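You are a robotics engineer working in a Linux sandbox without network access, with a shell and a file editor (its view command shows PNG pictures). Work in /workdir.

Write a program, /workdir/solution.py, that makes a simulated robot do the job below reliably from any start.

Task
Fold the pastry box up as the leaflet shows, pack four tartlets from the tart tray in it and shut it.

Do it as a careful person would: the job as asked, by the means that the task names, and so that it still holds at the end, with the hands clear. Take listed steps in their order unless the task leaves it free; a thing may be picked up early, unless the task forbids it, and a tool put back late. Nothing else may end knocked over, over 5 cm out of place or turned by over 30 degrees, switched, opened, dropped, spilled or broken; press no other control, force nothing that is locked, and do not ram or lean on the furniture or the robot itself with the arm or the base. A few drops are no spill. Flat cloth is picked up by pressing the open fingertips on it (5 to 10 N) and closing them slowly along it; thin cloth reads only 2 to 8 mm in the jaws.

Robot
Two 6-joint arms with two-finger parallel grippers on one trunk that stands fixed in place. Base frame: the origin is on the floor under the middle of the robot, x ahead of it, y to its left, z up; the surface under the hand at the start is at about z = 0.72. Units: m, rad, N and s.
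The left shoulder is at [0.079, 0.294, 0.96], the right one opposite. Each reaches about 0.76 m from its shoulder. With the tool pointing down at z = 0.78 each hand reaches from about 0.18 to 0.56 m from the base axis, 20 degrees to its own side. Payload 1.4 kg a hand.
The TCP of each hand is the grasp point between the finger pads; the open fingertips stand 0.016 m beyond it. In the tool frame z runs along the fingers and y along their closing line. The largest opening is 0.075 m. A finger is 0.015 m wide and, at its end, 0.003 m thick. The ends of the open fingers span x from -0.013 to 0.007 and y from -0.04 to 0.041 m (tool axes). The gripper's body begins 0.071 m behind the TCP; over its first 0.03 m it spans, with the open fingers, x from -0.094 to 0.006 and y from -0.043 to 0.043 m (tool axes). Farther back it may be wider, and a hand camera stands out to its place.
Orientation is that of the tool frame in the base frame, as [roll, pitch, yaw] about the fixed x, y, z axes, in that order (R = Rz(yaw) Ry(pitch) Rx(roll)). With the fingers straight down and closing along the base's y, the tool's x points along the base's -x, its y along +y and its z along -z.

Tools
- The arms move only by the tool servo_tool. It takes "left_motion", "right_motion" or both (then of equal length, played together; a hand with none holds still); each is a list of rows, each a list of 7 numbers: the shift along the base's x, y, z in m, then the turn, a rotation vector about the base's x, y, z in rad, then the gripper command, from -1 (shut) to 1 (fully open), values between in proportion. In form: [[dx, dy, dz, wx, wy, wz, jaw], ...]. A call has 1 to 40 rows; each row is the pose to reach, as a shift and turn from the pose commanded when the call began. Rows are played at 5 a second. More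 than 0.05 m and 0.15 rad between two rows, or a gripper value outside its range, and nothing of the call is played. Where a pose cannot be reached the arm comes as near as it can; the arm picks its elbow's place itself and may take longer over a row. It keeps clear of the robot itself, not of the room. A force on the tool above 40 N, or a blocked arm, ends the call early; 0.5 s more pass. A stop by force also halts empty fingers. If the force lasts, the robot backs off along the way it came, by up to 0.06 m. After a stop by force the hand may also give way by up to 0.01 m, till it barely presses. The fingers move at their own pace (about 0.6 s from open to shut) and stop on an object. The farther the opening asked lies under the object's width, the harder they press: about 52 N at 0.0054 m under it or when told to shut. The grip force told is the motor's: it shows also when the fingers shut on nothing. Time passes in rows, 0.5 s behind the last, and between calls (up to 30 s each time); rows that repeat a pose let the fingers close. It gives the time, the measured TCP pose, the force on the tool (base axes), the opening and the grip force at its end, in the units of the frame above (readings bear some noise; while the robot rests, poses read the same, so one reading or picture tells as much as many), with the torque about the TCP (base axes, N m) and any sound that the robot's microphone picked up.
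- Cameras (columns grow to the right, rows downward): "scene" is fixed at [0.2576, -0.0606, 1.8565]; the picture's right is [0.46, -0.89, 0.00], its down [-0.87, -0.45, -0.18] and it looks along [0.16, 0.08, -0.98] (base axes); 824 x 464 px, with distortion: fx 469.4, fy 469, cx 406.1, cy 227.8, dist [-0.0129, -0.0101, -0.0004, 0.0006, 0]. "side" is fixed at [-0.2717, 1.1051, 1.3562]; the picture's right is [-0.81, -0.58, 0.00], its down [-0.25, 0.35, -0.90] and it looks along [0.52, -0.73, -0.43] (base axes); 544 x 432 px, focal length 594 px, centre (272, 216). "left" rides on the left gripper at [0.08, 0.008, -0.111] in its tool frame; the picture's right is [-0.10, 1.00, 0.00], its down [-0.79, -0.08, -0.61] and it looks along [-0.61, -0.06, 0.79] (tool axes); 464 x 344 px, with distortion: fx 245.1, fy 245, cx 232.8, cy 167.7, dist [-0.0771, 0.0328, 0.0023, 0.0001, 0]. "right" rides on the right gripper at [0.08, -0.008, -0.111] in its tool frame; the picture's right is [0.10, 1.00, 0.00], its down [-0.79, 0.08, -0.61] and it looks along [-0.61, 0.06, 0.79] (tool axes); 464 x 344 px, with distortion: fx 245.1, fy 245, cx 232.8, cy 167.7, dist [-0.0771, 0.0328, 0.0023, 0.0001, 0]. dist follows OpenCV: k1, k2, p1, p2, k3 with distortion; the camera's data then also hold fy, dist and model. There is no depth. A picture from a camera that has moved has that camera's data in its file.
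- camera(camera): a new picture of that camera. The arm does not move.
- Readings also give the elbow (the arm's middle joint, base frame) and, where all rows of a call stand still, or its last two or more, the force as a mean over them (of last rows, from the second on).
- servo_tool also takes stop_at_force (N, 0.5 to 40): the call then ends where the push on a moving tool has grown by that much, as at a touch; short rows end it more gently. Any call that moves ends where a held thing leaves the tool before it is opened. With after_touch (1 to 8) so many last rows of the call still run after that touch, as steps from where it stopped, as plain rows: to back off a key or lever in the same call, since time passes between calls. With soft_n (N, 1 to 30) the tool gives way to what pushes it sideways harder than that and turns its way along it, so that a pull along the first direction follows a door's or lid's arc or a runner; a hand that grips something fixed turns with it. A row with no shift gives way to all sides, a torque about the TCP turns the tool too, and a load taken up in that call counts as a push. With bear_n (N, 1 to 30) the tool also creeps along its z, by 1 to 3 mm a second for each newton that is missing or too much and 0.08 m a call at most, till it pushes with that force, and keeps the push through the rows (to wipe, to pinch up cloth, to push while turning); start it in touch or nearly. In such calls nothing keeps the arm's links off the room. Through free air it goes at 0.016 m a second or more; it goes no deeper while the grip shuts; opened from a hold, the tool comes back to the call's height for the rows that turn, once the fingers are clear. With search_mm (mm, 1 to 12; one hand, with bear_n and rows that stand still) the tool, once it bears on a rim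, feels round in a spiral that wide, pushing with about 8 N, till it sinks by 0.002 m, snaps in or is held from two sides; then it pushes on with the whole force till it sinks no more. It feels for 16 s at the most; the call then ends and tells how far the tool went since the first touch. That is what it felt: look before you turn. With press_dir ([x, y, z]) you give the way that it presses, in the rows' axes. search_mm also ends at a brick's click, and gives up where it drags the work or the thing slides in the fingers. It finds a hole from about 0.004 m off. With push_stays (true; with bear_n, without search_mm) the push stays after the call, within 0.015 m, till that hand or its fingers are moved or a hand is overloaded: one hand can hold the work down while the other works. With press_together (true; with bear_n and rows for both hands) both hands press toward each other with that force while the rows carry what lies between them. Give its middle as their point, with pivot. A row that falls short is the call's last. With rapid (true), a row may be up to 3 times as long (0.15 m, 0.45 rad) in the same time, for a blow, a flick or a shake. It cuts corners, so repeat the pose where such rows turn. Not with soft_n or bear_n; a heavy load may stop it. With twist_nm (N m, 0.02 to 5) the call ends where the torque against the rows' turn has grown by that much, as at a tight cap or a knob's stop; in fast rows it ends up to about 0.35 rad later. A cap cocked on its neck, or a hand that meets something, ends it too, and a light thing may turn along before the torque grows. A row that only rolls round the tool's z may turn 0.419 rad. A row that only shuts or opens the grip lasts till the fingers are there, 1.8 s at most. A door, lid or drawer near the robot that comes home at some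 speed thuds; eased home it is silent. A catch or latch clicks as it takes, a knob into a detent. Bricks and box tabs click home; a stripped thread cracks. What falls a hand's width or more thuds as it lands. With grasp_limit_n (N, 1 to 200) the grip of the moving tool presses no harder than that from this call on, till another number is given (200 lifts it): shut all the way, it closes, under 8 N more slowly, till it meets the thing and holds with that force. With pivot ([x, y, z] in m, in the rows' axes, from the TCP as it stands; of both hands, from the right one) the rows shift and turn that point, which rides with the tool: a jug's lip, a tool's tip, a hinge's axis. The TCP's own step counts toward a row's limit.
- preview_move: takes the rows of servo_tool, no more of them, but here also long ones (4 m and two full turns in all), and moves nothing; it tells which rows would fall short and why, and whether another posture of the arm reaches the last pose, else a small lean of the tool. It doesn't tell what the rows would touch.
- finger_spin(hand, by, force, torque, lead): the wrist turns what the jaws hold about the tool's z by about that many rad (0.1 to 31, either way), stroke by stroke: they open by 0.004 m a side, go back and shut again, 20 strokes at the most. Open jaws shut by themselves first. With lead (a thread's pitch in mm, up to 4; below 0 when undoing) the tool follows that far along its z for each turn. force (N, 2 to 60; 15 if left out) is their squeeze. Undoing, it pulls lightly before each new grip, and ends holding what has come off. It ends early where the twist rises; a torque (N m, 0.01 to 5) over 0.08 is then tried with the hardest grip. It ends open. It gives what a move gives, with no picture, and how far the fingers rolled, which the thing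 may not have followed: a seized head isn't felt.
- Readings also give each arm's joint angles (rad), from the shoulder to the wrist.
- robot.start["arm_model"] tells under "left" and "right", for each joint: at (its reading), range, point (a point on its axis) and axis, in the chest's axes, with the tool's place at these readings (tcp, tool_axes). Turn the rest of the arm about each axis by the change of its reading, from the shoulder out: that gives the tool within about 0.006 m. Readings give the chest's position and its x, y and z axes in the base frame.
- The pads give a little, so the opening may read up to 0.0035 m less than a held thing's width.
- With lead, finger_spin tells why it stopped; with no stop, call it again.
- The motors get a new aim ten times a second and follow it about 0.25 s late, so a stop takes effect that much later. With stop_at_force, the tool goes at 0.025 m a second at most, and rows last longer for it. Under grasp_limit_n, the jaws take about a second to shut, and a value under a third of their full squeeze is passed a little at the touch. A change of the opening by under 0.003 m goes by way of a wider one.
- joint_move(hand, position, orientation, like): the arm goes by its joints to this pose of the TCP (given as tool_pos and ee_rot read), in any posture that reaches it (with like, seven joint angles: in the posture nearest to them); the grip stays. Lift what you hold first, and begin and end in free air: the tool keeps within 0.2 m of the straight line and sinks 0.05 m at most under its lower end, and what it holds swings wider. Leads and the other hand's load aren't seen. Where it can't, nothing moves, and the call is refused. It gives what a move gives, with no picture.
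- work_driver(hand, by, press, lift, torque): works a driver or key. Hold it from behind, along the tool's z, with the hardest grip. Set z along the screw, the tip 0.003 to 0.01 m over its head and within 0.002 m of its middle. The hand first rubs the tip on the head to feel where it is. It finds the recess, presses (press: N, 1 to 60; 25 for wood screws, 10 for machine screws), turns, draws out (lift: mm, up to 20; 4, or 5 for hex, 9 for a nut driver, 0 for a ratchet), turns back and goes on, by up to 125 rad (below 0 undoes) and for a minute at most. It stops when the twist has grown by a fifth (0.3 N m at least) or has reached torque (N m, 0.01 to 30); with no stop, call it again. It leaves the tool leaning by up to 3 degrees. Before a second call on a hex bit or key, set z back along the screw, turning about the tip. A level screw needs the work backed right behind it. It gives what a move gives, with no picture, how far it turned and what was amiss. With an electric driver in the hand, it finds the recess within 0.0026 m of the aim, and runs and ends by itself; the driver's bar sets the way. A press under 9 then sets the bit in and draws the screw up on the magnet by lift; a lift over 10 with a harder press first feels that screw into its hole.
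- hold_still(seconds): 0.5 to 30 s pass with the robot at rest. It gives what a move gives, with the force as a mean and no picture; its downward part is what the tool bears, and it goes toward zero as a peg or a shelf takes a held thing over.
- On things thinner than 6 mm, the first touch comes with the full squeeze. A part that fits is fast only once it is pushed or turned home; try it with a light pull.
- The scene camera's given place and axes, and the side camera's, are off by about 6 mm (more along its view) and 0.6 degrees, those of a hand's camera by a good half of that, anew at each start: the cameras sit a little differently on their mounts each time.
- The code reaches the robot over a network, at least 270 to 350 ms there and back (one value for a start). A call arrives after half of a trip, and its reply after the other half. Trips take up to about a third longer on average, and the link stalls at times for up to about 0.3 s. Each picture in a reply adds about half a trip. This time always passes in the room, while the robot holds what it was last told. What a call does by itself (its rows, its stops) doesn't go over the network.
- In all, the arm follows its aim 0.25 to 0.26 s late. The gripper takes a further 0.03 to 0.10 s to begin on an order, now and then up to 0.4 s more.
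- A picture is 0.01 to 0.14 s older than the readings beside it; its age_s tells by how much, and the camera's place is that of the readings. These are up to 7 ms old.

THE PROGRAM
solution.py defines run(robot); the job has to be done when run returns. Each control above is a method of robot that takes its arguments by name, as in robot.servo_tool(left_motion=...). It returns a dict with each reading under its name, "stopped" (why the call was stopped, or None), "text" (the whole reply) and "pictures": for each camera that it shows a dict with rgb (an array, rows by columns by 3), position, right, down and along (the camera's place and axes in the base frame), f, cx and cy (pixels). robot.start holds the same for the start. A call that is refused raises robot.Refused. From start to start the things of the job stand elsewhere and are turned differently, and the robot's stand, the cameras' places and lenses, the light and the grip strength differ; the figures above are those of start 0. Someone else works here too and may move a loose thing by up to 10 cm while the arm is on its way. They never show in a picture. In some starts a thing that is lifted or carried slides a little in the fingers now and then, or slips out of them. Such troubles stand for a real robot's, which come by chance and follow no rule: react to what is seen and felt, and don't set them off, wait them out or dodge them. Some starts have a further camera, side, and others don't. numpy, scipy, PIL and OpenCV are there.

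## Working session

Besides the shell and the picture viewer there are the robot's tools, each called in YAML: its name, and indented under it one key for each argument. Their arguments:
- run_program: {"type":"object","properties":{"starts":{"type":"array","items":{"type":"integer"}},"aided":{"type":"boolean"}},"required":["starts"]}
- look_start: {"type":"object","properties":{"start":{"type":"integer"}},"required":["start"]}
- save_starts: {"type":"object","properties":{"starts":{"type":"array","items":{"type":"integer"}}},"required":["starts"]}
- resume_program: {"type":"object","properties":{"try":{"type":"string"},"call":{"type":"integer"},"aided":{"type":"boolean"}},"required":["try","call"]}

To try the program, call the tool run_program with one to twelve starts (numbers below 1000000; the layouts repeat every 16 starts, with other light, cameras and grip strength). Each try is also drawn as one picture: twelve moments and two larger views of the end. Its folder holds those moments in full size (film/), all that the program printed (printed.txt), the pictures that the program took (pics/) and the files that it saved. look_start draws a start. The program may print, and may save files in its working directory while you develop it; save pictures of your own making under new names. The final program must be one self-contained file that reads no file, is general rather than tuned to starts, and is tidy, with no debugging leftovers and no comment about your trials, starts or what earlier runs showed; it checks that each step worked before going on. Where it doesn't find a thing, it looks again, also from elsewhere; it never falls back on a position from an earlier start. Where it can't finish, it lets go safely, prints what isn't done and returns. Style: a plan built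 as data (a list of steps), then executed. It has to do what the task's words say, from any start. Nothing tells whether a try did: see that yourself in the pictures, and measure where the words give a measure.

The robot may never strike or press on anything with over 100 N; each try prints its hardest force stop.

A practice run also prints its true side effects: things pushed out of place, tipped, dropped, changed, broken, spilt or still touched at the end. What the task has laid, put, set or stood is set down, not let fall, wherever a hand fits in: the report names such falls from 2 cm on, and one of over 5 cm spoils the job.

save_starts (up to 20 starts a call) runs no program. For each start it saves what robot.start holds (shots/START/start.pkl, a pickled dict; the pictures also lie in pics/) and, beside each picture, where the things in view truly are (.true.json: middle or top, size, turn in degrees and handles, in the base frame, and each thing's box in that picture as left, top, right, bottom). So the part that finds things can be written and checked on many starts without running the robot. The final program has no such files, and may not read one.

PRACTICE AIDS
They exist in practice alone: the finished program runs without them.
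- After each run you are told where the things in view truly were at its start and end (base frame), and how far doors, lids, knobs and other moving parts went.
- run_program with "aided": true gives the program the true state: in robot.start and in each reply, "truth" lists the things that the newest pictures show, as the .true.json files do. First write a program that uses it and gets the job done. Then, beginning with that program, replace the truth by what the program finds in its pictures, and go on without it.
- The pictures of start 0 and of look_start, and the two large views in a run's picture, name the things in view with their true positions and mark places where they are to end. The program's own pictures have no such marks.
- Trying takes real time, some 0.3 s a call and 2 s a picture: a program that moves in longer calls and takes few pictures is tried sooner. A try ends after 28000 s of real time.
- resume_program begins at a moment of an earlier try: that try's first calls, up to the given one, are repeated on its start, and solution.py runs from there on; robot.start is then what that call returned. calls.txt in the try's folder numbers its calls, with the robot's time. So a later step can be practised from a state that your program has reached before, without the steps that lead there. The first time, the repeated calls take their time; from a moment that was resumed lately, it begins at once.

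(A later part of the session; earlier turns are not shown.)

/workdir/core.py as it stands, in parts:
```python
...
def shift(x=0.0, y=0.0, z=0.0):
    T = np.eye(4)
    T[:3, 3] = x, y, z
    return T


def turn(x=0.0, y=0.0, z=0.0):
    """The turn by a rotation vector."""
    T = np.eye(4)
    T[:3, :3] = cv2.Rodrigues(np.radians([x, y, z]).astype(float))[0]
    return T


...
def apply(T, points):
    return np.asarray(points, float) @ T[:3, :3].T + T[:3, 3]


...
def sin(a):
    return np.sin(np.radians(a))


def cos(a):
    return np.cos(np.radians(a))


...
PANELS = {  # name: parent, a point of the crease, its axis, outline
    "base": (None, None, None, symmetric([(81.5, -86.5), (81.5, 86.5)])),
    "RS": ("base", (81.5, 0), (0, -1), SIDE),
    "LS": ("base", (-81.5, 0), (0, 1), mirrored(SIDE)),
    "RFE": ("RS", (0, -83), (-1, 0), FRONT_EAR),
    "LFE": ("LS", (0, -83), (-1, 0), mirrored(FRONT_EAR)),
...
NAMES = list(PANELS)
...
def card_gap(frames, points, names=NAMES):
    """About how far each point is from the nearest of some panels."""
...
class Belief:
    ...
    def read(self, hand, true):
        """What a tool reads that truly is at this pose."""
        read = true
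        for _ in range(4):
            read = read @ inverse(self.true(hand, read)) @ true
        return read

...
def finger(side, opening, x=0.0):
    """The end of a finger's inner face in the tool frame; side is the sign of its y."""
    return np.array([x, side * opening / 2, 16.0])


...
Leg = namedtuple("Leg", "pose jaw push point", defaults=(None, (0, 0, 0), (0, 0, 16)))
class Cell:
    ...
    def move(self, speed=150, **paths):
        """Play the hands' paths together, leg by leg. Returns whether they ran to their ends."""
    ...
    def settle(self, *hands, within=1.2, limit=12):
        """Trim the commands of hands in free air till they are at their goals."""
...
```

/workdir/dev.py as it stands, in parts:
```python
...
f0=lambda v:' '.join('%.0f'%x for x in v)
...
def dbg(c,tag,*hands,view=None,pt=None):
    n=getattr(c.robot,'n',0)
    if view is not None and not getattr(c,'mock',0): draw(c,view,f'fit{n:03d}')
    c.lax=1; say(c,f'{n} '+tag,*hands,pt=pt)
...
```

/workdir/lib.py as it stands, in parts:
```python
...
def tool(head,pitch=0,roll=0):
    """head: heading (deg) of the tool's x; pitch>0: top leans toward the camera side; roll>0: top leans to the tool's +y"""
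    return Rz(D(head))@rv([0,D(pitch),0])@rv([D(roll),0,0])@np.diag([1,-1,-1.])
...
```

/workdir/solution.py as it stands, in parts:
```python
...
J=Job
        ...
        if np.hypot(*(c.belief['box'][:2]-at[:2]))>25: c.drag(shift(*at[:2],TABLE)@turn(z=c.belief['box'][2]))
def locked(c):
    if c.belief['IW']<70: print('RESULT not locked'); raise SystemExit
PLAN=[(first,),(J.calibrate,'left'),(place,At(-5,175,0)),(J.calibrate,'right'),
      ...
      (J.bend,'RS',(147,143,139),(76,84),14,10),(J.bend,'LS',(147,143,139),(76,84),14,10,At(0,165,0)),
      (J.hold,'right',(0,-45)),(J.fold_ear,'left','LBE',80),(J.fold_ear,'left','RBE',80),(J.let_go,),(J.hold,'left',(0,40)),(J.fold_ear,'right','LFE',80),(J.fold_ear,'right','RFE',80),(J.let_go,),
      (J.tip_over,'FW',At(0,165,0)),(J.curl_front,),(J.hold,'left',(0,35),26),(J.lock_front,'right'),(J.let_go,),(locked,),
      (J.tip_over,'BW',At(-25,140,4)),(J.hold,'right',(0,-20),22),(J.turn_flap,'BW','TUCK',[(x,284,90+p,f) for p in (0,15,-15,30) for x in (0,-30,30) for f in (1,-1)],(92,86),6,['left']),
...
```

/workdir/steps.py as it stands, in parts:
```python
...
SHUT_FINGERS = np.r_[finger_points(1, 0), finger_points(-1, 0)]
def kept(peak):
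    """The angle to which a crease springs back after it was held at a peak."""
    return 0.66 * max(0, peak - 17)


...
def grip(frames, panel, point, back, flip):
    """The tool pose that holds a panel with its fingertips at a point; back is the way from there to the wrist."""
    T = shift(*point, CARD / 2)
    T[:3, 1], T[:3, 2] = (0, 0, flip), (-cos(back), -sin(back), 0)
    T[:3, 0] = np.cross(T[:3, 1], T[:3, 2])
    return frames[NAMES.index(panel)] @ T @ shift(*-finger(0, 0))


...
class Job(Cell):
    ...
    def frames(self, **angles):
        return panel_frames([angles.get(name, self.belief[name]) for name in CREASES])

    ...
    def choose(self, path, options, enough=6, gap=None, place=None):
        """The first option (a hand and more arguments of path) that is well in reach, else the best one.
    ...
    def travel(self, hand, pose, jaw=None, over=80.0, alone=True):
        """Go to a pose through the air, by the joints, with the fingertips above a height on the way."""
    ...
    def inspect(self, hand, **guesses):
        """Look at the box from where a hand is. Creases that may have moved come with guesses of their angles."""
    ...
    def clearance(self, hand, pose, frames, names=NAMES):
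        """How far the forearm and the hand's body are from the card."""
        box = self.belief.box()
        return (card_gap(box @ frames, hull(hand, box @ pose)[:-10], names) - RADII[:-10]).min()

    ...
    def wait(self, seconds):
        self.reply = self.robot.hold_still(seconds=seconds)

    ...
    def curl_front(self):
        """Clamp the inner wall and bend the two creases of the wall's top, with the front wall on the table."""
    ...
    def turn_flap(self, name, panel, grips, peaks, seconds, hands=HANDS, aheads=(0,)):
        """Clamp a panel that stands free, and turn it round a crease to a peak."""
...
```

```bash
cd /workdir && sed -n 330,600p steps.py
```

```text
        self.move(100, **{hand: [held((peak + kept(peak)) / 2, *how[1:]), rest]})
        if place is not None:
            self.carry(hand, place)
        self.move(100, **{hand: [(rest, 30), rest, rest @ shift(z=-70 + depth)]})
        self.inspect(hand, **{name: (kept(peak),)})

    def wait(self, seconds):
        self.reply = self.robot.hold_still(seconds=seconds)

    def hold(self, hand, at, force=14):
        """Pin the bottom of the box with shut fingers."""
        def path(heading, lean, aside):
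            pose = self.leaning(hand, [*at, CARD][:3], heading, lean, aside)
            return [Leg(shift(z=60) @ pose, 0), shift(z=3) @ pose, Leg(pose, 0, (0, 0, -force))]
        own = (90 if hand == "left" else 270) - self.belief["box"][2]
        aside = (own - self.bearing(hand, at) + 180) % 360 - 180
        _, *how = self.choose(path, [(hand, own + (90 if hand == "left" else -90), lean, part * aside)
                                     for lean in (30, 38, 45) for part in (1, 0.5, 0)])
        self.travel(hand, path(*how)[0].pose, 0)
        self.inspect(hand)
        self.move(80, **{hand: path(*how)[1:]})
        self.holder = hand
        dbg(self, "pinned", hand)  # DEV

    def let_go(self):
        hand, self.holder = self.holder, None
        pose = self.goal[hand].pose
        self.move(80, **{hand: [pose, shift(z=70) @ pose]})

    def sweep(self, hand, name, place, options, peak, force, seconds, gap):
        """Push a flap round its crease with a finger, and hold it there so that it takes a set.

        place(angle, gap, *option) is the leg that brings the finger to the flap, or near it, at that angle.
        """
        def path(*how):
            def pressing(angle):
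                push = force * max(angle - start + 20, KEPT * angle) / 70
                return place(angle, 0, *how)._replace(push=push * self.frames(**{name: angle})[NAMES.index(name)][:3, 2])

            def above(leg):
                return leg._replace(pose=shift(z=55 - apply(leg.pose, leg.point)[2]) @ leg.pose)
            start = self.belief[name]
            first, last = place(start, 11, *how), place(KEPT_HELD * peak, 10, *how)
            back = [place(angle, 0, *how) for angle in np.linspace(peak, KEPT_HELD * peak, 4)[1:]]
            return [above(first), first, *map(pressing, np.linspace(start, peak, 2 + int((peak - start) / 15)))], [
                *back, last, above(last)]
        _, *how = self.choose(lambda *how: path(*how)[0], [(hand, *option) for option in options], 5, lambda _, *how: gap(path(*how)[0]))
        self.travel(hand, *path(*how)[0][0][:2], over=55)
        self.inspect(hand)
        there, back = path(*how)
        self.move(90, **{hand: there[:2]})
        self.move(50, **{hand: there[2:]})
        dbg(self, "swept", hand)  # DEV
        self.settle(hand, within=2)
        self.wait(seconds)
        dbg(self, "held", hand)  # DEV
        self.move(120, **{hand: back})
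        self.inspect(hand, **{name: (KEPT_HELD * peak,)})

    def fold_ear(self, hand, ear, goal):
        s, e = np.sign(PANELS[ear][3][1])

        def place(angle, gap, heading, lean):
            frames = self.frames(**{ear: angle})
            at = apply(frames[NAMES.index(ear)], (s * 98, e * 117, 0))
            return Leg(touch(frames, ear, self.leaning(hand, [*at[:2], 16], heading + s * e * (angle - 70) / 2, lean), SHUT_FINGERS, gap), 0)

        def gap(legs):
            return min(card_gap(self.frames(), apply(leg.pose, SHUT_FINGERS), [PANELS[ear][0]]).min() for leg in legs[2:]) - 6
        toward = np.degrees(np.arctan2(-e * cos(70), s * sin(70)))
        options = [(toward + turned, lean) for lean in (0, 10, 20, 30) for turned in (0, 25, -25, 50, -50, 75, -75, 100, -100)]
        self.sweep(hand, ear, place, options, goal / KEPT_HELD, 1.3, 4, gap)

    def tip_over(self, wall, place, then=None):
        """Clamp a side and tip the box over the crease of its front or back wall, so that the table bends the wall."""
        e = np.sign(PANELS[wall][1][1])

        def tipped(angle):
            return about((0, e * 86.5, CARD / 2), x=-e * angle)

        def path(peak, side, flip, pitch, y):
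            s = np.sign(PANELS[side][1][0])
            near = grip(self.frames(), side, (s * 93, y), 90 - s * (90 + pitch), flip) @ shift(-2)
            return [(shift(z=45) @ near, 30), (near, 30), (near, 0), near] + [
                Leg(tipped(angle) @ near, 0, (0, 0, -5 * angle / peak)) for angle in np.linspace(0, peak, 6)[1:]]

        def gap(hand, peak, *how):
            return min(self.clearance(hand, leg.pose, tipped(angle) @ self.frames(**{wall: angle}))
                       for leg, angle in zip(path(peak, *how)[4:], np.linspace(0, peak, 6)[1:]))
        hand, *how = self.choose(path, [(hand, peak, side, flip, -e * pitch, -e * y) for peak in (80, 72, 64, 56) for y in (0, 50)
                                        for pitch in (30, 15, 0) for side in ("LS", "RS") for hand in HANDS for flip in (1, -1)], 2, gap, place)
        self.travel(hand, path(*how)[0][0], 30, over=50)
        self.inspect(hand)
        legs = path(*how)
        self.move(60, **{hand: legs[:4]})
        dbg(self, "clamped", hand)  # DEV
        self.carry(hand, place)
        self.move(80, **{hand: legs[4:]})
        self.wait(5)
        dbg(self, "tipped", hand)  # DEV
        self.move(80, **{hand: legs[:2:-1]})
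        dbg(self, "back", hand)  # DEV
        if then is not None:
            self.carry(hand, then)
        self.move(100, **{hand: [legs[1], legs[1], legs[0]]})
        self.inspect(hand, **{wall: (kept(how[0] - 15),)})

    def curl_front(self):
        """Clamp the inner wall and bend the two creases of the wall's top, with the front wall on the table."""
        def shape(angle, wall):
            return self.frames(FW=wall, WT=5, IW=angle - wall - 5)

        def held(angle, wall, x, pitch, flip):
            return grip(shape(angle, wall), "IW", (x, -143), pitch - 90, flip) @ shift(-2)

        def turning(peak, ahead):
            wall = self.belief["FW"]
            return [(angle, np.interp(angle, [wall + 15, 75], [wall, 0])) for angle in np.linspace(wall + ahead, peak, 7)]

        def path(peak, ahead, *how):
            near = held(*turning(peak, ahead)[0], *how)
            flap = grip(self.frames(), "IW", (how[0], -148), -90, 1)
            wide = shift(*apply(flap, finger(0, 0)) - apply(near, finger(0, 0))) @ near
            return [(wide @ shift(z=-50), 44), (wide, 44), (near, 0), near] + [
                Leg(held(angle, wall, *how), 0, (0, 0, -np.interp(angle, [45, 90], [0, 8]))) for angle, wall in turning(peak, ahead)[1:]]

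        def gap(hand, peak, ahead, *how):
            pose, walls = held(peak, 0, *how), ["RS", "LS", "RFE", "LFE"]
            return min(card_gap(self.frames(), apply(pose, SHUT_FINGERS), walls).min(), self.clearance(hand, pose, self.frames(), walls))
        hand, peak, ahead, *how = self.choose(path, [
            (hand, peak, ahead, x, pitch, flip) for peak in (135, 128, 120, 110) for ahead in (0, 15, 30)
            for pitch, x in ((0, -10), (0, 10), (-15, 0), (15, 0), (-30, 12), (30, -12), (-40, 20), (40, -20))
            for hand in HANDS for flip in (1, -1)], 2, gap)
        self.travel(hand, path(peak, ahead, *how)[0][0], 44, over=70)
        self.inspect(hand)
        legs = path(peak, ahead, *how)
        self.settle(hand)
        self.move(60, **{hand: legs[:4]})
        dbg(self, "clamped", hand)  # DEV
        self.move(80, **{hand: legs[4:]})
        dbg(self, "turned", hand)  # DEV
        self.wait(6)
        dbg(self, "held", hand)  # DEV
        rest = held(peak - 20, 25, *how)
        self.move(80, **{hand: [held(peak - 15, 5, *how), rest]})
        dbg(self, "back", hand)  # DEV
        self.move(100, **{hand: [(rest, 24), rest, rest @ shift(z=-45)]})
        self.inspect(hand, FW=(15,), IW=(76,))

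    def lock_front(self, hand):
        """Raise the front wall with one finger, tip its curled end over the ears with the other, and squeeze it home."""
        def leg(side, y, z, lean, jaw, push, heading, pitch):
            tip = finger(side if heading == 180 else -side, jaw, -1.5)
            return Leg(shift(0, y, z) @ turn(x=lean) @ tool([0, 0, 0], heading, 0, pitch, tip), jaw, (0, *push), tip)

        def behind(angle):
            wall = self.frames(FW=angle)[NAMES.index("FW")]
            at = apply(wall, (0, -132, 0)) + (0, 6, -6.7) if angle < 48 else apply(wall, (0, -122.5, 0))
            return at[1], max(4, at[2])

        def paths(*how):
            start = self.belief["FW"]
            y, z = behind(start)
            rising = [(-1, *behind(a), 42, 62, (a - start) / 30 * np.array([sin(a), cos(a)])) for a in np.linspace(start, 86, 8)]
            return [[leg(*row, *how) for row in rows] for rows in [
                [(-1, y - 62, z + 60, 42, 62, (0, 0))], [(-1, y - 9, z, 42, 62, (0, 0))], rising[:4], rising[4:],
                [(-1, -90, 34, 42, 39, (2.5, 0)), (-1, -89.5, 31, 22, 31, (2, -1))],
                [(1, -65, 29, 12, 25, (0, -3))], [(1, -69, 19, 5, 20, (0, -3))], [(1, -73, 12, 0, 16, (0, -1))], [(1, -77, 11, 0, 12, (0, 0))]]]
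        _, *how = self.choose(lambda *how: sum(paths(*how), []), [
            (hand, heading, pitch) for pitch in (0, 10, -10, 20, -20, 30, -30) for heading in (180, 0)], 4)
        self.travel(hand, paths(*how)[0][0].pose, 62, over=75)
        self.inspect(hand)
        for *legs, step in paths(*how)[1:]:
            self.move(50, **{hand: [*legs, step]})
            self.settle(hand, within=2)
            dbg(self, f"aim {f0(apply(step.pose, step.point)[1:])} has {f0(apply(self.pose(hand), step.point))}", hand)  # DEV
        self.move(50, **{hand: [step._replace(jaw=0)] * 4})
        dbg(self, "squeezed", hand)  # DEV
        self.move(50, **{hand: [step._replace(jaw=24), Leg(shift(z=70) @ step.pose)]})
        self.inspect(hand, FW=(90,), WT=(90,), IW=(90,))

    def turn_flap(self, name, panel, grips, peaks, seconds, hands=HANDS, aheads=(0,)):
        """Clamp a panel that stands free, and turn it round a crease to a peak."""
        def held(angle, x, y, back, flip):
            return grip(self.frames(**{name: angle}), panel, (x, y), back, flip) @ shift(-2)

        def path(peak, ahead, *how):
            start = self.belief[name]
            near = held(start + ahead, *how)
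            wide = shift(*apply(held(start, *how), finger(0, 0)) - apply(near, finger(0, 0))) @ near
            return [(wide @ shift(z=-50), 36), (wide, 36), (near, 0), near] + [
                held(angle, *how) for angle in np.linspace(start + ahead, peak, 7)[1:]]
        hand, peak, ahead, *how = self.choose(path, [
            (hand, peak, ahead, *how) for peak in peaks for ahead in aheads for how in grips for hand in hands], 3)
        outside = path(peak, ahead, *how)[0][0]
        self.travel(hand, outside, 36, over=apply(outside, finger(0, 0))[2] + 10)
        self.inspect(hand)
        legs = path(peak, ahead, *how)
        self.move(60, **{hand: legs[:2]})
        self.settle(hand)
        self.move(60, **{hand: legs[2:4]})
        dbg(self, "clamped", hand)  # DEV
        self.move(80, **{hand: legs[4:]})
        dbg(self, "turned", hand)  # DEV
        self.settle(hand, within=2)
        self.wait(seconds)
        dbg(self, "held", hand)  # DEV
        rest = held(kept(peak), *how)
        self.move(100, **{hand: [held(angle, *how) for angle in np.linspace(peak, kept(peak), 4)[1:]]})
        self.move(100, **{hand: [(rest, 24), rest, rest @ shift(z=-55)]})
        self.inspect(hand, **{name: (kept(peak),)})

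    def fold_wing(self, hand, wing):
        s = np.sign(PANELS[wing][1][0])
        grips = [(s * 97, 254, 90 - s * out, -s) for out in (15, 0, 30, -10)] + [(s * 98, 256, 90 - s * out, s) for out in (35, 28, 45)]
        for _ in range(3):
            if self.belief[wing] < 78:
                self.turn_flap(wing, wing, grips, (147, 141, 134, 124, 112, 104, 96), 8, [hand], (0, 15, 30))

    def shut(self, hand):
        """Push the lid over and down with a fingertip."""
        def leg(wall, angle, gap, force, heading, pitch):
            frames = self.frames(BW=wall, LID=angle - wall)[NAMES.index("LID")]
            lean = np.interp(angle, [50, 110, 180], [-65, -35, -5])
            return Leg(shift(*apply(frames, (0, 255, -2 - gap))) @ turn(x=lean) @ tool([0, 0, 0], heading, 0, pitch), 0, force * frames[:3, 2])

        def path(*how):
            wall, start = self.belief["BW"], self.belief["BW"] + self.belief["LID"]
            return [leg(wall, start, 45, 0, *how), leg(wall, start, 5, 0, *how)] + [
                leg(np.interp(angle, [start, 110, 165, 180], [wall, 80, 80, 90]), angle, 0, force, *how)
                for angle, force in [((start + 110) / 2, 0.5), (110, 1), (130, 1), (150, 1), (162, 1), (170, 2), (175, 3), (180, 5)]]
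        _, *how = self.choose(path, [(hand, heading, pitch) for pitch in (0, 10, -10, 20, -20) for heading in (180, 0)], 4)
        self.travel(hand, path(*how)[0].pose, 0, over=230)
        for k, step in enumerate(path(*how)[1:]):
            self.move(70, **{hand: [step]})
            self.settle(hand, within=2, limit=15)
            dbg(self, f"aim {f0(apply(step.pose, step.point)[1:])} has {f0(apply(self.pose(hand), step.point))}", hand)  # DEV
            if k == 3 and self.holder:
                self.let_go()
                self.park(other(hand))
        self.wait(5)
        dbg(self, "pressed", hand)  # DEV
        self.move(70, **{hand: [step.pose, shift(z=90) @ step.pose]})
        self.inspect(hand, BW=(90,), LID=(90,))
```

```bash
cd /workdir && cat dev.py seg.sh; cat mock.py | head -70
```

```text
import pickle,os,glob
from core import *
np.set_printoptions(precision=1,suppress=True,linewidth=220)
SH={'left side':'LS','right side':'RS','left front ear':'LFE','right front ear':'RFE','left back ear':'LBE','right back ear':'RBE','front wall':'FW','wall top':'WT','inner wall':'IW','back wall':'BW','lid':'LID','left lid wing':'LW','right lid wing':'RW','lid flap':'TUCK'}
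f1=lambda v:' '.join('%.1f'%x for x in v)
f0=lambda v:' '.join('%.0f'%x for x in v)
LOG=[]
import builtins
_print=builtins.print
ONLY=[]
SHOW=[None]   # None: all; else only the lines that start with one of these
def _log(*a,**k):
    t=' '.join(map(str,a))
    if k.get('file'): return _print(*a,**k)
    if os.getcwd()!='/workdir':
        with open('all.txt','a') as f: f.write(t+'\n')
    if SHOW[0] is None or t.startswith(SHOW[0]): _print(t)
builtins.print=_log
def truth(c):
    ang={}; box=None
    for t in c.reply.get('truth') or []:
        if t['name']=='pastry box': box=t
        elif 'now' in t and 'pastry' in t['name']: k=t['name'][11:]; ang[SH.get(k,k)]=t['now']
    return box,ang
def say(c,tag,*hands,pt=None):
    box,ang=truth(c); s=tag
    for h in hands:
        p=finger(0,0) if pt is None else pt
        LOG.append((h,c.aim[h],c.reading(h),c.reply[h+'_contact_force'],c.reply[h+'_ft_torque'],tag)); pickle.dump(LOG,open('log.pkl','wb'))
        s+=f" | {h[0]} {f1(apply(c.pose(h),p))} F {f0(c.force(h))} w{c.opening(h):.1f}"
        if c.reply[h+'_grip_force']>1.5: s+=f" g{c.reply[h+'_grip_force']:.0f}"
    if box: s+=f" | box {f0(apply(inverse(c.belief.box()),1000*np.array(box['centre'])))} y{(box['yaw']-c.belief['box'][2]+180)%360-180:.0f} t{box['tilt']:.0f}"
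    s+=' '+' '.join(f'{k}{ang[k]:.0f}' for k in CREASES if abs(ang.get(k,0))>0.9 and (not ONLY or k in ONLY))
    snd=[l for l in c.reply['text'].split('\n') if not l.startswith(('left_','right_','time_s','chest','left joints','right joints','Pictures','pictures'))]
    snd=' '.join(l for l in snd if not l.startswith(('stops so far','taken','stopped'))).replace('approached as far as the arm can','').replace('; the commanded pose is now the measured one','')
    print(s,snd[:110])
    if 'out of reach' in c.reply['text'] and not getattr(c,'lax',0): raise SystemExit
def from_truth(c,box=True,spread=(8,8,3)):
    b,ang=truth(c)
    if box and b: c.belief.expect('box',[b['centre'][0]*1e3,b['centre'][1]*1e3,b['yaw']],spread)
    for k,v in ang.items(): c.belief.expect(k,v,0.3 if abs(v)<1 else 1)
def draw(c,view,name,sc=2):
    im=view.rgb[:,:,::-1]; im=(255*np.clip(im/np.percentile(im,99.5),0,1)**0.75).astype(np.uint8); im=cv2.resize(im,None,fx=sc,fy=sc,interpolation=cv2.INTER_CUBIC)
    F=inverse(c.belief.eye(view))@c.belief.panels()
    for p in view.pixels(on_panels(F,RIM_PANEL,RIM_POINT+[0,0,1.5])):
        if abs(p).max()<2000: cv2.circle(im,tuple(((p+.5)*sc-.5).round().astype(int)),1,(255,0,0),-1)
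    cv2.imwrite(name+'.png',im)
def look(c,h,wide=False,quiet=False):
    v=c.view(h); a=apply(c.pose(h),finger(0,0)) if h in HANDS else np.zeros(3)
    s=c.belief.see_box(v,wide)
    if not quiet: print('  look',h,'%.2f'%s,c.belief.debug['found'],'innov',f1(apply(c.pose(h),finger(0,0))-a) if h in HANDS else '','box',c.belief['box'])
    return v
def save(c,key): pickle.dump((c.belief.x,c.belief.cov,c.mounts,c.trim,c.aim,c.jaw,c.goal),open(f'{key}.pkl','wb'))
def load(c,key,aim=True):
    f=sorted(glob.glob(f'/workdir/runs/*/{key}.pkl'))[-1]; d=pickle.load(open(f,'rb')); c.belief.x,c.belief.cov,c.mounts=d[:3]
    if aim: c.trim,c.aim,c.jaw,c.goal=d[3:]
def natural(c,h,p):
    d=apply(inverse(c.belief.box()),shoulder(h))-p
    return np.degrees(np.arctan2(d[1],d[0]))
def reachable(c,h,p,heading,need=4):
    "least outward lean"
    a=natural(c,h,np.array(p,float))
    for lean in range(0,50,5):
        T=shift(*p)@turn(-lean*sin(a),lean*cos(a),0)@tool([0,0,0],heading)
        if margin(h,c.belief.box()@T)>need: break
    return T
def park(c,h):
    return inverse(c.belief.box())@tool([300,400 if h=='left' else -330,900],180)
def calibrate(c):
    from_truth(c)
    c.move(right=[(park(c,'right'),75)])
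    for h,views in (('left',[([0,0,150],180),([0,60,110],110),([0,-60,90],215),([-30,-40,50],150)]),('right',[([0,0,150],215),([0,-60,90],265),([0,-70,90],160),([20,-70,50],215)])):
        got=False
        for i,(p,head) in enumerate(views):
            T=reachable(c,h,p,head)
            c.move(**{h:[(T,75),T,T]},speed=200); v=c.view(h)
            if not got: got=c.belief.see_fingers(v,c.opening(h))
            a=apply(c.pose(h),finger(0,0)); s=c.belief.see_box(v,wide=i<2)
            print('cal',h[0],'%.2f'%s,c.belief.debug['found'],'innov',f1(apply(c.pose(h),finger(0,0))-a),got,'lag',c.lag(h))
        c.move(**{h:[park(c,h)]},speed=200)

def leaning(c,h,p,heading,lean,point=finger(0,0)):
    a=natural(c,h,np.array(p,float))
    return shift(*p)@turn(-lean*sin(a),lean*cos(a),0)@tool([0,0,0],heading,point=point)

_y=np.load('/workdir/col.npy')
def balls(h,T,j):
    F=list(links(h,joints(h,T)[0])); F[-1]=T; x=_y; P=[];R=[]
    def add(k,a,b,r,n,r2=None):
        u=np.linspace(0,1,n)[:,None]; P.append(apply(F[k],(1-u)*np.array(a)+u*np.array(b))); R.append(r+u[:,0]*((r if r2 is None else r2)-r))
    for s in(-1,1): add(4,[0,s*(j/2+3),8],[-40,s*(j/2+25),-55],8,4,8)
    add(4,[x[8],-50,-85],[x[8],50,-85],8,4)
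    add(4,[x[12],-x[13],x[14]],[x[12],x[13],x[14]],x[15],4)
    add(4,[-44,0,x[16]],[-44,0,x[17]],x[18],3)
    add(4,[x[19],0,x[20]],[x[21],0,x[22]],x[23],3,x[24])
    add(2,[x[25],0,x[26]],[x[27],0,x[28]],x[29],3,x[30])
    add(1,[30,0,50],[225,0,62],45,6,30)
    return np.concatenate(P),np.concatenate(R)
def arm_gap2(A,B,ja=0,jb=0):
    P,R=balls('left',A,ja);Q,S=balls('right',B,jb); return (np.linalg.norm(P[:,None]-Q,axis=2)-R[:,None]-S).min()
def body_gap(h,T,j=0):
    P,R=balls(h,T,j); q=np.abs(P-[-200,0,788])-[364,450,88]
    return (np.linalg.norm(np.maximum(q,0),axis=1)+np.minimum(q.max(1),0)-R).min()

# ---- harness
class Counted:
    def __init__(s,robot,n): s.r=robot; s.n=n; s.start=robot.start; s.Refused=robot.Refused
    def __getattr__(s,k):
        f=getattr(s.r,k)
        def g(**kw):
            s.n+=1; r=f(**kw)
            if r.get('stopped'): print('  !!',s.n,r['stopped'][:90])
            return r
        return g
QUIET=[]
def dbg(c,tag,*hands,view=None,pt=None):
    n=getattr(c.robot,'n',0)
    if view is not None and not getattr(c,'mock',0): draw(c,view,f'fit{n:03d}')
    c.lax=1; say(c,f'{n} '+tag,*hands,pt=pt)
def begin(robot,cls):
    "a fresh job, or the saved one of the moment that is resumed"
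    t=robot.start['time_s']; job=cls.__new__(cls)
    if t<0.5:
        job.__init__(Counted(robot,0)); job.step=0; job.mock=type(robot).__name__=='Mock'; return job
    best=None
    for f in glob.glob('/workdir/runs/*/state_*.pkl'):
        d=pickle.load(open(f,'rb')); r=d['reply']
        e=abs(r['time_s']-t)/1000+sum(np.abs(np.array(r[h+'_tool_pos'])-robot.start[h+'_tool_pos']).sum() for h in HANDS)
        if best is None or e<best[0]-1e-9 or (abs(e-best[0])<1e-9 and f>best[1]): best=(e,f,d)
    e,f,d=best; print('resumed',f[14:],'%.4f'%e); n=d.pop('calls'); job.__dict__.update(d); job.robot=Counted(robot,n); job.mock=False; job.reply={**d['reply'],**robot.start}
    return job
def keep(job):
    d={k:v for k,v in job.__dict__.items() if k!='robot'}; d['reply']={k:v for k,v in job.reply.items() if k!='pictures'}; d['calls']=job.robot.n
    pickle.dump(d,open(f'state_{job.robot.n:04d}.pkl','wb'))
def play(job,plan,first=None):
    if first is not None: job.step=first
    while job.step<len(plan):
        f,*a=plan[job.step]; a=[x(job) if type(x).__name__=='At' else x for x in a]; f(job,*a); job.step+=1
        job.reply=job.robot.hold_still(seconds=0.5); keep(job)
        say(job,f'== step {job.step-1} {f.__name__} {[x for x in a if isinstance(x,(str,int))]} call {job.robot.n} t{job.reply["time_s"]:.0f}')

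AID=True
def aid(c,view,guesses):
    box,ang=truth(c)
    if not c.mock: pickle.dump(dict(camera=view.camera,pic=c.reply['pictures'][view.camera],tool=view.tool,belief=c.belief,guesses=guesses,ang=ang,box=box,jaw=dict(c.jaw)),open(f'view{c.robot.n:03d}.pkl','wb'))
    if c.mock:
        for k,v in guesses.items(): c.belief.expect(k,v[-1],1)
        return {}
    if not AID: return guesses
    for k,v in ang.items(): c.belief.expect(k,v,0.3 if abs(v)<1 else 1)
    for k in guesses:
        if k not in ang: print('   no truth for',k)
    return {k:v for k,v in guesses.items() if k not in ang}
#!/bin/bash
# seg.sh RUN FROM_STEP TO_STEP [width]: the log between two steps of every start of a run
for d in runs/$(printf %03d $((10#$1)))_start*; do echo "--- ${d##*_}"; awk -v a="== step $(($2-1)) " -v b="== step $3 " 'index($0,a)==1{f=1;next} f{print} index($0,b)==1{f=0}' $d/all.txt | sed -E 's/ +/ /g; s/\| box [-0-9]+ [-0-9]+ [-0-9]+ y[-0-9]+ t0//' | grep -E "${PAT:-.}" | cut -c1-${4:-140}; done
# dry run of solution.py on a kinematic stand-in: python3 mock.py START
import sys,pickle,importlib,os,tempfile
sys.path.insert(0,'/workdir')
import dev
from core import *
import core
class Mock:
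    class Refused(Exception): pass
    def __init__(s,n):
        s.start=pickle.load(open(f'/workdir/shots/{n}/start.pkl','rb'))
        import json,glob
        s.start['truth']=json.load(open(glob.glob(f'/workdir/shots/{n}/pics/*scene*.true.json')[0]))['things']
        c=Cell(s); s.T=dict(c.aim); s.m=c.mounts; s.j={h:75 for h in HANDS}; s.n=0; s.rows=0
    def reply(s):
        r=dict(s.start,stopped=None,text='')
        for h in HANDS:
            r[h+'_tool_pos']=s.T[h][:3,3]/1000; r[h+'_ee_rot']=Rotation.from_matrix(s.T[h][:3,:3]).as_euler('xyz'); r[h+'_gripper_width']=max(1.7,s.j[h])/1000
        return r
    def servo_tool(s,**kw):
        s.n+=1; A=dict(s.T); worst={}
        n=max(len(kw.get(h+'_motion',[])) for h in HANDS); s.rows+=n
        for i in range(n):
            for h in HANDS:
                if h+'_motion' in kw:
                    r=kw[h+'_motion'][i]; T=turn(*np.degrees(r[3:6]))@A[h]; T[:3,3]=A[h][:3,3]+1000*np.array(r[:3]); s.T[h]=T; s.j[h]=(r[6]+1)*37.5
                    worst['reach '+h]=min(worst.get('reach '+h,99),margin(h,T))
                    worst['body '+h]=min(worst.get('body '+h,99),dev.body_gap(h,T,s.j[h]))
            worst['arms']=min(worst.get('arms',99),dev.arm_gap2(s.T['left'],s.T['right'],s.j['left'],s.j['right'])-8)
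        bad={k:round(v) for k,v in worst.items() if v<0}
        if bad:
            import traceback
            ln=[f.lineno for f in traceback.extract_stack() if f.filename.endswith(('solution.py','steps.py'))]
            print('!! line',ln,bad,{h:joints(h,s.T[h])[0].round() for h in HANDS if 'reach '+h in bad},file=sys.stderr)
        return s.reply()
    def hold_still(s,**k): return s.reply()
    def preview_move(s,**k): return dict(text='')
    def camera(s,camera):
        p=dict(s.start['pictures'].get(camera,s.start['pictures']['scene']))
        if camera in HANDS:
            T=s.T[camera]@s.m[camera]; p.update(position=T[:3,3]/1000,right=T[:3,0],down=T[:3,1],along=T[:3,2],rgb=p['rgb']*0)
        return dict(pictures={camera:p},stopped=None,text='')
if __name__=='__main__':
    import solution,io,contextlib; dev.SHOW[0]=None
    for n in sys.argv[1:]:
        os.chdir(tempfile.mkdtemp()); m=Mock(int(n))
        buf=io.StringIO()
        with contextlib.redirect_stdout(buf): solution.run(m)
        print('\n'.join(l.split(' | ')[0] for l in buf.getvalue().split('\n') if 'choose' in l))
        print('start',n,'calls',m.n,'rows',m.rows)
```

```bash
cd /workdir && python3 - <<'E'
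s=open('solution.py').read()
s=s.replace("if c.belief['IW']<70:","if c.belief['FW']<80 or c.belief['WT']<70:")
open('solution.py','w').write(s)
E
time python3 mock.py 4 2>&1 | grep -vE "slack ([2-9]|[0-9][0-9])$" | tail
```

```text
!! line [34, 547, 525, 122] {'reach left': -1} {'left': array([23., 48., 58., 87., 52., 55.])}
!! line [34, 547, 528] {'reach left': -1} {'left': array([19., 46., 70., 74., 51., 50.])}
choose left 96 30 97 254 90 -1 slack -1
start 4 calls 196 rows 1566
real	0m59.127s
user	1m2.414s
sys	0m2.801s
```

View /workdir/start0/pics/000_side.png

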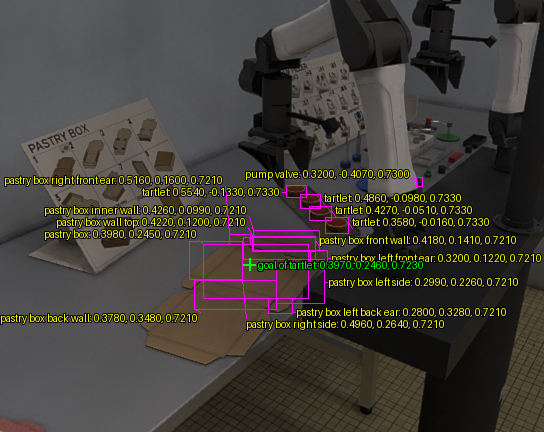

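run_program:
  starts: [4,7]
  aided: true

```text
start 4: the program ran to its end; ended at 527 s after 229 calls; force stops 0; side effects: tart box inner is still touched; picture: runs/070_start4/film.png
truly, at the start (base frame, m): pastry box middle [0.38, 0.09, 0.721], turned 29.0 degrees; tartlet middle [0.57, -0.16, 0.733], turned 99.0 degrees; pastry box inside top [0.379, 0.092, 0.723], turned 29.0 degrees; tartlet middle [0.496, -0.181, 0.733], turned 122.0 degrees; tartlet middle [0.42, -0.185, 0.733], turned 145.0 degrees; tartlet middle [0.346, -0.205, 0.733], turned 168.0 degrees; pastry box left side middle [0.293, 0.041, 0.721], turned to 0.0 degrees (shut 90.0, open 0.0); pastry box left back ear middle [0.242, 0.133, 0.721], turned to 0.0 degrees (shut 90.0, open 0.0); pastry box back wall middle [0.328, 0.182, 0.721], turned to -0.0 degrees (shut 90.0, open 0.0); pastry box front wall middle [0.431, -0.001, 0.721], turned to -0.0 degrees (shut 90.0, open 0.0); pastry box left front ear middle [0.345, -0.051, 0.721], turned to 0.0 degrees (shut 90.0, open 0.0); pastry box right side middle [0.467, 0.139, 0.721], turned to 0.0 degrees (shut 90.0, open 0.0); pastry box wall top middle [0.442, -0.02, 0.721], turned to 0.0 degrees (shut 90.0, open 0.0); pastry box inner wall middle [0.453, -0.039, 0.721], turned to 0.0 degrees (shut 90.0, open 0.0); pastry box right back ear middle [0.416, 0.23, 0.721], turned to 0.0 degrees (shut 90.0, open 0.0); pastry box right front ear middle [0.519, 0.047, 0.721], turned to 0.0 degrees (shut 90.0, open 0.0)
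truly, at the end (base frame, m): pastry box middle [0.395, 0.164, 0.721], turned -2.0 degrees; tartlet middle [0.57, -0.16, 0.733], turned 99.0 degrees; pastry box inside top [0.395, 0.166, 0.723], turned -2.0 degrees; tartlet middle [0.496, -0.181, 0.733], turned 122.0 degrees; tartlet middle [0.42, -0.185, 0.733], turned 145.0 degrees; tartlet middle [0.346, -0.205, 0.733], turned 168.0 degrees; pastry box inner wall middle [0.392, 0.072, 0.77], turned to 85.2 degrees (shut 90.0, open 0.0); pastry box wall top middle [0.391, 0.058, 0.757], turned to 1.8 degrees (shut 90.0, open 0.0); pastry box front wall middle [0.391, 0.068, 0.738], turned to 60.5 degrees (shut 90.0, open 0.0); pastry box left front ear middle [0.331, 0.081, 0.742], turned to 83.4 degrees (shut 90.0, open 0.0); pastry box right front ear middle [0.452, 0.077, 0.741], turned to 85.4 degrees (shut 90.0, open 0.0); pastry box left back ear middle [0.336, 0.254, 0.742], turned to 80.0 degrees (shut 90.0, open 0.0); pastry box right back ear middle [0.46, 0.248, 0.741], turned to 81.8 degrees (shut 90.0, open 0.0); pastry box back wall middle [0.4, 0.269, 0.722], turned to 0.1 degrees (shut 90.0, open 0.0); pastry box right side middle [0.478, 0.161, 0.74], turned to 86.5 degrees (shut 90.0, open 0.0); pastry box left side middle [0.312, 0.168, 0.74], turned to 83.0 degrees (shut 90.0, open 0.0)
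truly, parts that move: pastry box left side turns from 90 (shut) to 0 (open) degrees: 0 at the start, -0.4 to 139.4 on the way, 83 at the end; pastry box left back ear turns from 90 (shut) to 0 (open) degrees: 0 at the start, -8.7 to 155 on the way, 80 at the end; pastry box back wall turns from 90 (shut) to 0 (open) degrees: -0 at the start, -8.9 to 0.8 on the way, 0.1 at the end; pastry box front wall turns from 90 (shut) to 0 (open) degrees: -0 at the start, -0 to 94.2 on the way, 60.5 at the end; pastry box left front ear turns from 90 (shut) to 0 (open) degrees: 0 at the start, -6.9 to 156.4 on the way, 83.4 at the end; pastry box right side turns from 90 (shut) to 0 (open) degrees: 0 at the start, -0.2 to 145.2 on the way, 86.5 at the end; pastry box wall top turns from 90 (shut) to 0 (open) degrees: 0 at the start, 0 to 7.5 on the way, 1.8 at the end; pastry box inner wall turns from 90 (shut) to 0 (open) degrees: 0 at the start, 0 to 134.9 on the way, 85.2 at the end
RESULT not locked

start 7: the program ran to its end; ended at 547 s after 239 calls; force stops 0; side effects: tart box front is still touched; tart box inner is still touched; picture: runs/070_start7/film.png
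truly, at the start (base frame, m): pastry box middle [0.352, -0.018, 0.721], turned -15.0 degrees; tartlet middle [0.374, -0.299, 0.733], turned 121.0 degrees; pastry box inside top [0.352, -0.016, 0.723], turned -15.0 degrees; tartlet middle [0.521, -0.337, 0.733], turned 75.0 degrees; tartlet middle [0.299, -0.287, 0.733], turned 144.0 degrees; tartlet middle [0.446, -0.326, 0.733], turned 98.0 degrees; pastry box left side middle [0.255, 0.008, 0.721], turned to 0.0 degrees (shut 90.0, open 0.0); pastry box left front ear middle [0.227, -0.094, 0.721], turned to 0.0 degrees (shut 90.0, open 0.0); tart tray middle [0.41, -0.312, 0.724], turned 75.0 degrees; pastry box front wall middle [0.324, -0.12, 0.721], turned to -0.0 degrees (shut 90.0, open 0.0); hopper lid middle [0.36, -0.507, 0.736], turned -90.0 degrees; pastry box wall top middle [0.318, -0.141, 0.721], turned to 0.0 degrees (shut 90.0, open 0.0); pastry box inner wall middle [0.313, -0.161, 0.721], turned to 0.0 degrees (shut 90.0, open 0.0); pastry box left back ear middle [0.283, 0.109, 0.721], turned to 0.0 degrees (shut 90.0, open 0.0); pastry box back wall middle [0.379, 0.084, 0.721], turned to -0.0 degrees (shut 90.0, open 0.0); pastry box right side middle [0.448, -0.044, 0.721], turned to 0.0 degrees (shut 90.0, open 0.0)
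truly, at the end (base frame, m): pastry box middle [0.393, 0.159, 0.742], turned 0.0 degrees; tartlet middle [0.374, -0.299, 0.733], turned 121.0 degrees; pastry box inside top [0.393, 0.161, 0.743], turned 0.0 degrees; tartlet middle [0.521, -0.337, 0.733], turned 75.0 degrees; tartlet middle [0.299, -0.287, 0.733], turned 144.0 degrees; tartlet middle [0.446, -0.326, 0.733], turned 98.0 degrees; pastry box wall top middle [0.393, 0.076, 0.799], turned to 27.5 degrees (shut 90.0, open 0.0); pastry box inner wall middle [0.393, 0.091, 0.789], turned to 102.6 degrees (shut 90.0, open 0.0); pastry box front wall middle [0.393, 0.074, 0.777], turned to 79.7 degrees (shut 90.0, open 0.0); pastry box left front ear middle [0.334, 0.08, 0.777], turned to 88.3 degrees (shut 90.0, open 0.0); pastry box right front ear middle [0.453, 0.081, 0.777], turned to 88.3 degrees (shut 90.0, open 0.0); pastry box right side middle [0.475, 0.163, 0.76], turned to 87.4 degrees (shut 90.0, open 0.0); pastry box left side middle [0.31, 0.162, 0.759], turned to 87.4 degrees (shut 90.0, open 0.0); pastry box right back ear middle [0.454, 0.248, 0.744], turned to 80.1 degrees (shut 90.0, open 0.0); pastry box left back ear middle [0.331, 0.247, 0.743], turned to 80.8 degrees (shut 90.0, open 0.0); pastry box back wall middle [0.393, 0.262, 0.724], turned to 8.0 degrees (shut 90.0, open 0.0)
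truly, parts that move: pastry box left side turns from 90 (shut) to 0 (open) degrees: 0 at the start, -0.5 to 139.5 on the way, 87.4 at the end; pastry box left front ear turns from 90 (shut) to 0 (open) degrees: 0 at the start, -7.1 to 153 on the way, 88.3 at the end; pastry box front wall turns from 90 (shut) to 0 (open) degrees: -0 at the start, -0 to 90.9 on the way, 79.7 at the end; pastry box wall top turns from 90 (shut) to 0 (open) degrees: 0 at the start, -1.2 to 52.8 on the way, 27.5 at the end; pastry box inner wall turns from 90 (shut) to 0 (open) degrees: 0 at the start, 0 to 140 on the way, 102.6 at the end; pastry box left back ear turns from 90 (shut) to 0 (open) degrees: 0 at the start, -9 to 155.6 on the way, 80.8 at the end; pastry box back wall turns from 90 (shut) to 0 (open) degrees: -0 at the start, -1.4 to 13.6 on the way, 8 at the end; pastry box right side turns from 90 (shut) to 0 (open) degrees: 0 at the start, -0.2 to 146.1 on the way, 87.4 at the end
  !! 224 stopped in row 1 (right hand): the held thing left the tool; the commanded pose is now the
RESULT not locked
```

```bash
cd /workdir && ./seg.sh 70 19 20 260 | sed -E 's/ (RS|LS|RBE|LBE)[0-9]+//g'; ls runs/070_start4/film
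```

```text
--- start4
choose right 180 20 slack 17
196 see 0.74 d0.9  RFE83 LFE81 FW16 WT1 IW75 
198 aim -134 6 has 0 -133 7 | r -1.1 -110.0 26.8 F -1 -0 0 w61.9  RFE83 LFE81 FW16 WT1 IW75 
201 aim -113 27 has 0 -114 25 | r -1.0 -90.6 45.4 F -1 -2 -2 w62.4  RFE83 LFE81 FW41 WT1 IW75 
203 aim -91 37 has -1 -90 37 | r -2.0 -66.5 57.8 F 0 -3 -1 w62.5 g2  RFE88 LFE88 FW86 WT1 IW75 
207 aim -90 31 has 0 -86 41 | r -1.5 -71.2 46.1 F -1 -3 9 w31.2  RFE110 LFE108 FW93 WT2 IW78 
211 aim -65 29 has 1 -64 44 | r 0.0 -75.9 41.1 F -5 -5 13 w25.7  RFE111 LFE108 FW94 WT4 IW90 
215 aim -69 19 has 0 -67 42 | r -1.2 -77.2 40.1 F -5 -5 15 w20.8 g4  RFE114 LFE110 FW94 WT7 IW95 
219 aim -73 12 has 0 -70 42 | r -1.3 -78.2 41.0 F -2 -1 14 w19.3 g17  RFE110 LFE106 FW93 WT2 IW104 
223 aim -77 11 has 1 -75 42 | r -0.3 -81.3 41.0 F -0 0 14 w16.0 g21  RFE107 LFE102 FW92 WT2 IW109 
224 squeezed | r -1.5 -85.6 40.9 F -2 -3 14 w5.9 g54  RFE91 LFE90 FW91 WT5 IW135 
226 see 0.95 d1.3  RFE86 LFE84 FW61 WT2 IW85 
== step 19 lock_front ['right'] call 227 t523  RFE86 LFE84 FW61 WT2 IW85 
== step 20 let_go [] call 229 t527  RFE85 LFE83 FW60 WT2 IW85 
--- start7
choose right 180 10 slack 5
203 see 0.72 d0.2  RFE87 LFE79 FW16 WT1 IW77 
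205 aim -134 6 has 1 -132 7 | r -0.6 -109.1 27.3 F -1 -1 -0 w62.2  RFE87 LFE79 FW16 WT1 IW77 
209 aim -113 27 has 1 -114 25 | r -0.5 -90.5 45.2 F 2 -3 0 w62.4 g2  RFE87 LFE79 FW40 WT1 IW77 
213 aim -91 37 has -1 -87 40 | r -2.2 -64.0 60.8 F -1 -1 0 w62.1  RFE89 LFE89 FW88 WT1 IW77 
217 aim -90 31 has 2 -86 38 | r 0.6 -71.5 43.6 F -1 -2 5 w30.5  RFE90 LFE90 FW91 WT2 IW81 
221 aim -65 29 has 1 -64 42 | r -0.3 -76.2 38.8 F 2 1 10 w24.6  RFE89 LFE89 FW90 WT4 IW95 
 !! 224 stopped in row 1 (right hand): the held thing left the tool; the commanded pose is now the
225 aim -69 19 has 2 -69 21 | r 0.9 -78.6 20.0 F 2 1 9 w17.3 g36  RFE90 LFE90 FW91 WT22 IW128 
229 aim -73 12 has -1 -77 5 | r -2.0 -84.8 4.4 F 3 3 -1 w21.5 g42 | box -1 -8 3 y0 t1 RFE90 LFE90 FW90 WT9 IW139 
233 aim -77 11 has -2 -81 6 | r -3.7 -86.7 6.2 F -0 -1 -1 w14.8 g26 | box -2 -7 3 y-1 t1 RFE90 LFE90 FW91 WT36 IW130 
234 squeezed | r -3.5 -88.6 6.5 F 0 -2 -2 w8.7 g35 | box -2 -7 3 y0 t1 RFE90 LFE90 FW91 WT53 IW125 
236 see 0.64 d0.4 | box -2 -9 23 y-1 t13 RFE89 LFE89 FW83 WT28 IW108 BW12 
== step 19 lock_front ['right'] call 237 t543 | box -2 -7 20 y-1 t12 RFE88 LFE88 FW80 WT28 IW103 BW10 
== step 20 let_go [] call 239 t547 | box -2 -6 22 y-1 t11 RFE88 LFE88 FW80 WT28 IW103 BW8 
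00_0s.png
01_30s.png
02_59s.png
03_87s.png
04_115s.png
05_147s.png
06_176s.png
07_224s.png
08_285s.png
09_358s.png
10_445s.png
11_527s.png
```

```bash
cd /workdir && cp steps.py old/steps_v4.py && python3 - <<'E'
s=open('steps.py').read()
a=s.index("    def curl_front(self"); b=s.index("    def turn_flap(")
new='''    def curl_front(self, crease, depth, peaks):
        """Clamp the inner wall at some depth from a crease, and bend that crease, with the front wall on the table."""
        y = PANELS[crease][1][1] - depth

        def shape(angle, wall):
            return self.frames(**{"FW": wall, "WT": 2, "IW": 2, crease: angle - wall - 2})

        def held(angle, wall, x, pitch, flip):
            return grip(shape(angle, wall), "IW", (x, y), pitch - 90, flip) @ shift(-2)

        def turning(peak, ahead):
            wall = self.belief["FW"]
            return [(angle, np.interp(angle, [wall + 15, 75], [wall, 0])) for angle in np.linspace(wall + ahead, peak, 7)]

        def path(peak, ahead, *how):
            near = held(*turning(peak, ahead)[0], *how)
            flap = grip(self.frames(), "IW", (how[0], y), -90, 1)
            wide = shift(*apply(flap, finger(0, 0)) - apply(near, finger(0, 0))) @ near
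            return [(wide @ shift(z=-60), 30), (wide, 30), (wide, 0), near] + [
                Leg(held(angle, wall, *how), 0, (0, 0, -np.interp(angle, [45, 90], [0, 7]))) for angle, wall in turning(peak, ahead)[1:]]

        def gap(hand, peak, ahead, *how):
            pose, walls = held(peak, 0, *how), ["RS", "LS", "RFE", "LFE"]
            return min(card_gap(self.frames(), apply(pose, SHUT_FINGERS), walls).min(), self.clearance(hand, pose, self.frames(), walls))
        hand, peak, ahead, *how = self.choose(path, [
            (hand, peak, ahead, x, pitch, flip) for peak in peaks for ahead in (0, 10, 20)
            for pitch, x in ((0, -10), (0, 10), (-15, 0), (15, 0), (-30, 12), (30, -12), (-40, 20), (40, -20))
            for hand in HANDS for flip in (1, -1)], 2, gap)
        self.travel(hand, path(peak, ahead, *how)[0][0], 30, over=70)
        self.inspect(hand)
        legs = path(peak, ahead, *how)
        self.move(60, **{hand: legs[:2]})
        self.settle(hand, within=0.8)
        dbg(self, "around", hand)  # DEV
        self.move(60, **{hand: legs[2:4]})
        dbg(self, "clamped", hand)  # DEV
        self.move(80, **{hand: legs[4:]})
        dbg(self, "turned", hand)  # DEV
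        self.wait(6)
        dbg(self, "held", hand)  # DEV
        rest = held(kept(peak) + 25, 25, *how)
        self.move(80, **{hand: [held(peak - 15, 5, *how), rest]})
        dbg(self, "back", hand)  # DEV
        self.move(100, **{hand: [(rest, 24), rest, rest @ shift(z=-60)]})
        self.inspect(hand, FW=(15,), **{crease: (kept(peak),)})

    def lock_front(self, hand):
        """Raise the front wall with one finger, tip its curled end over the ears with the other, and squeeze it home."""
        def leg(y, z, lean, jaw, push, heading, pitch):
            tip = finger(-1 if heading == 180 else 1, jaw, -1.5)
            return Leg(shift(0, y, z) @ turn(x=lean) @ tool([0, 0, 0], heading, 0, pitch, tip), jaw, (0, *push), tip)

        def behind(angle):
            wall = self.frames(FW=angle)[NAMES.index("FW")]
            at = apply(wall, (0, -124.5, 0)) + (0, 5.4, -5.9) if angle < 48 else apply(wall, (0, -116.5, 0))
            return at[1], max(4, at[2])

        def paths(*how):
            start = self.belief["FW"]
            y, z = behind(start)
            rising = [(*behind(a), 42, 62, (a - start) / 22 * np.array([sin(a), cos(a)])) for a in np.linspace(start, 84, 8)]
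            return [[leg(*row, *how) for row in rows] for rows in [
                [(y - 62, z + 60, 42, 62, (0, 0))], [(y - 9, z, 42, 62, (0, 0))], rising[:4], rising[4:],
                [(-89.5, 31, 42, 33, (3, 0)), (-89.5, 31, 25, 31, (3, 0))], [(-89, 30, 12, 30, (2.5, -2))], [(-89, 29, 0, 29, (2, -4))],
                [(-89, 22, 0, 24, (2, -6))], [(-89, 16, 0, 17, (1, -6))]]]
        _, *how = self.choose(lambda *how: sum(paths(*how), []), [
            (hand, heading, pitch) for pitch in (0, 10, -10, 20, -20, 30, -30) for heading in (180, 0)], 4)
        self.travel(hand, paths(*how)[0][0].pose, 62, over=75)
        self.inspect(hand)
        for k, (*legs, step) in enumerate(paths(*how)[1:]):
            self.move(50, **{hand: [*legs, step]})
            if k == 2:
                self.wait(8)
            self.settle(hand, within=2)
            dbg(self, f"aim {f0(apply(step.pose, step.point)[1:])} has {f0(apply(self.pose(hand), step.point))}", hand)  # DEV
        self.move(50, **{hand: [step._replace(jaw=0)] * 4})
        dbg(self, "squeezed", hand)  # DEV
        self.wait(3)
        dbg(self, "waited", hand)  # DEV
        self.move(50, **{hand: [step._replace(jaw=30), Leg(step.pose, 50), Leg(shift(z=70) @ step.pose)]})
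        self.inspect(hand, FW=(90,), WT=(90,), IW=(90,))

'''
s=s[:a]+new+s[b:]
open('steps.py','w').write(s)
s=open('solution.py').read()
s=s.replace("(J.curl_front,),","(curls,),").replace("'LFE',80","'LFE',70").replace("'RFE',80","'RFE',70")
s=s.replace("def locked(c):","""def curls(c):
    if c.x0>400: c.curl_front('IW',12,(70,))
    c.curl_front('WT',2.5,(125,118,110))
def locked(c):""")
open('solution.py','w').write(s)
E
python3 mock.py 10 2>&1 | grep -vE "slack ([2-9]|[0-9][0-9])$" | tail -8
```

```text
!! line [37, 17, 272, 122] {'reach left': -2} {'left': array([ 4., 69., 42., 59., 53., 17.])}
!! line [37, 17, 275] {'reach left': -1} {'left': array([ 2., 69., 51., 49., 53., 15.])}
!! line [37, 555, 540] {'reach left': -5} {'left': array([ 20.,  39.,  80.,  78.,  42., 121.])}
choose left 96 0 97 254 100 -1 slack -5
start 10 calls 213 rows 1620
```

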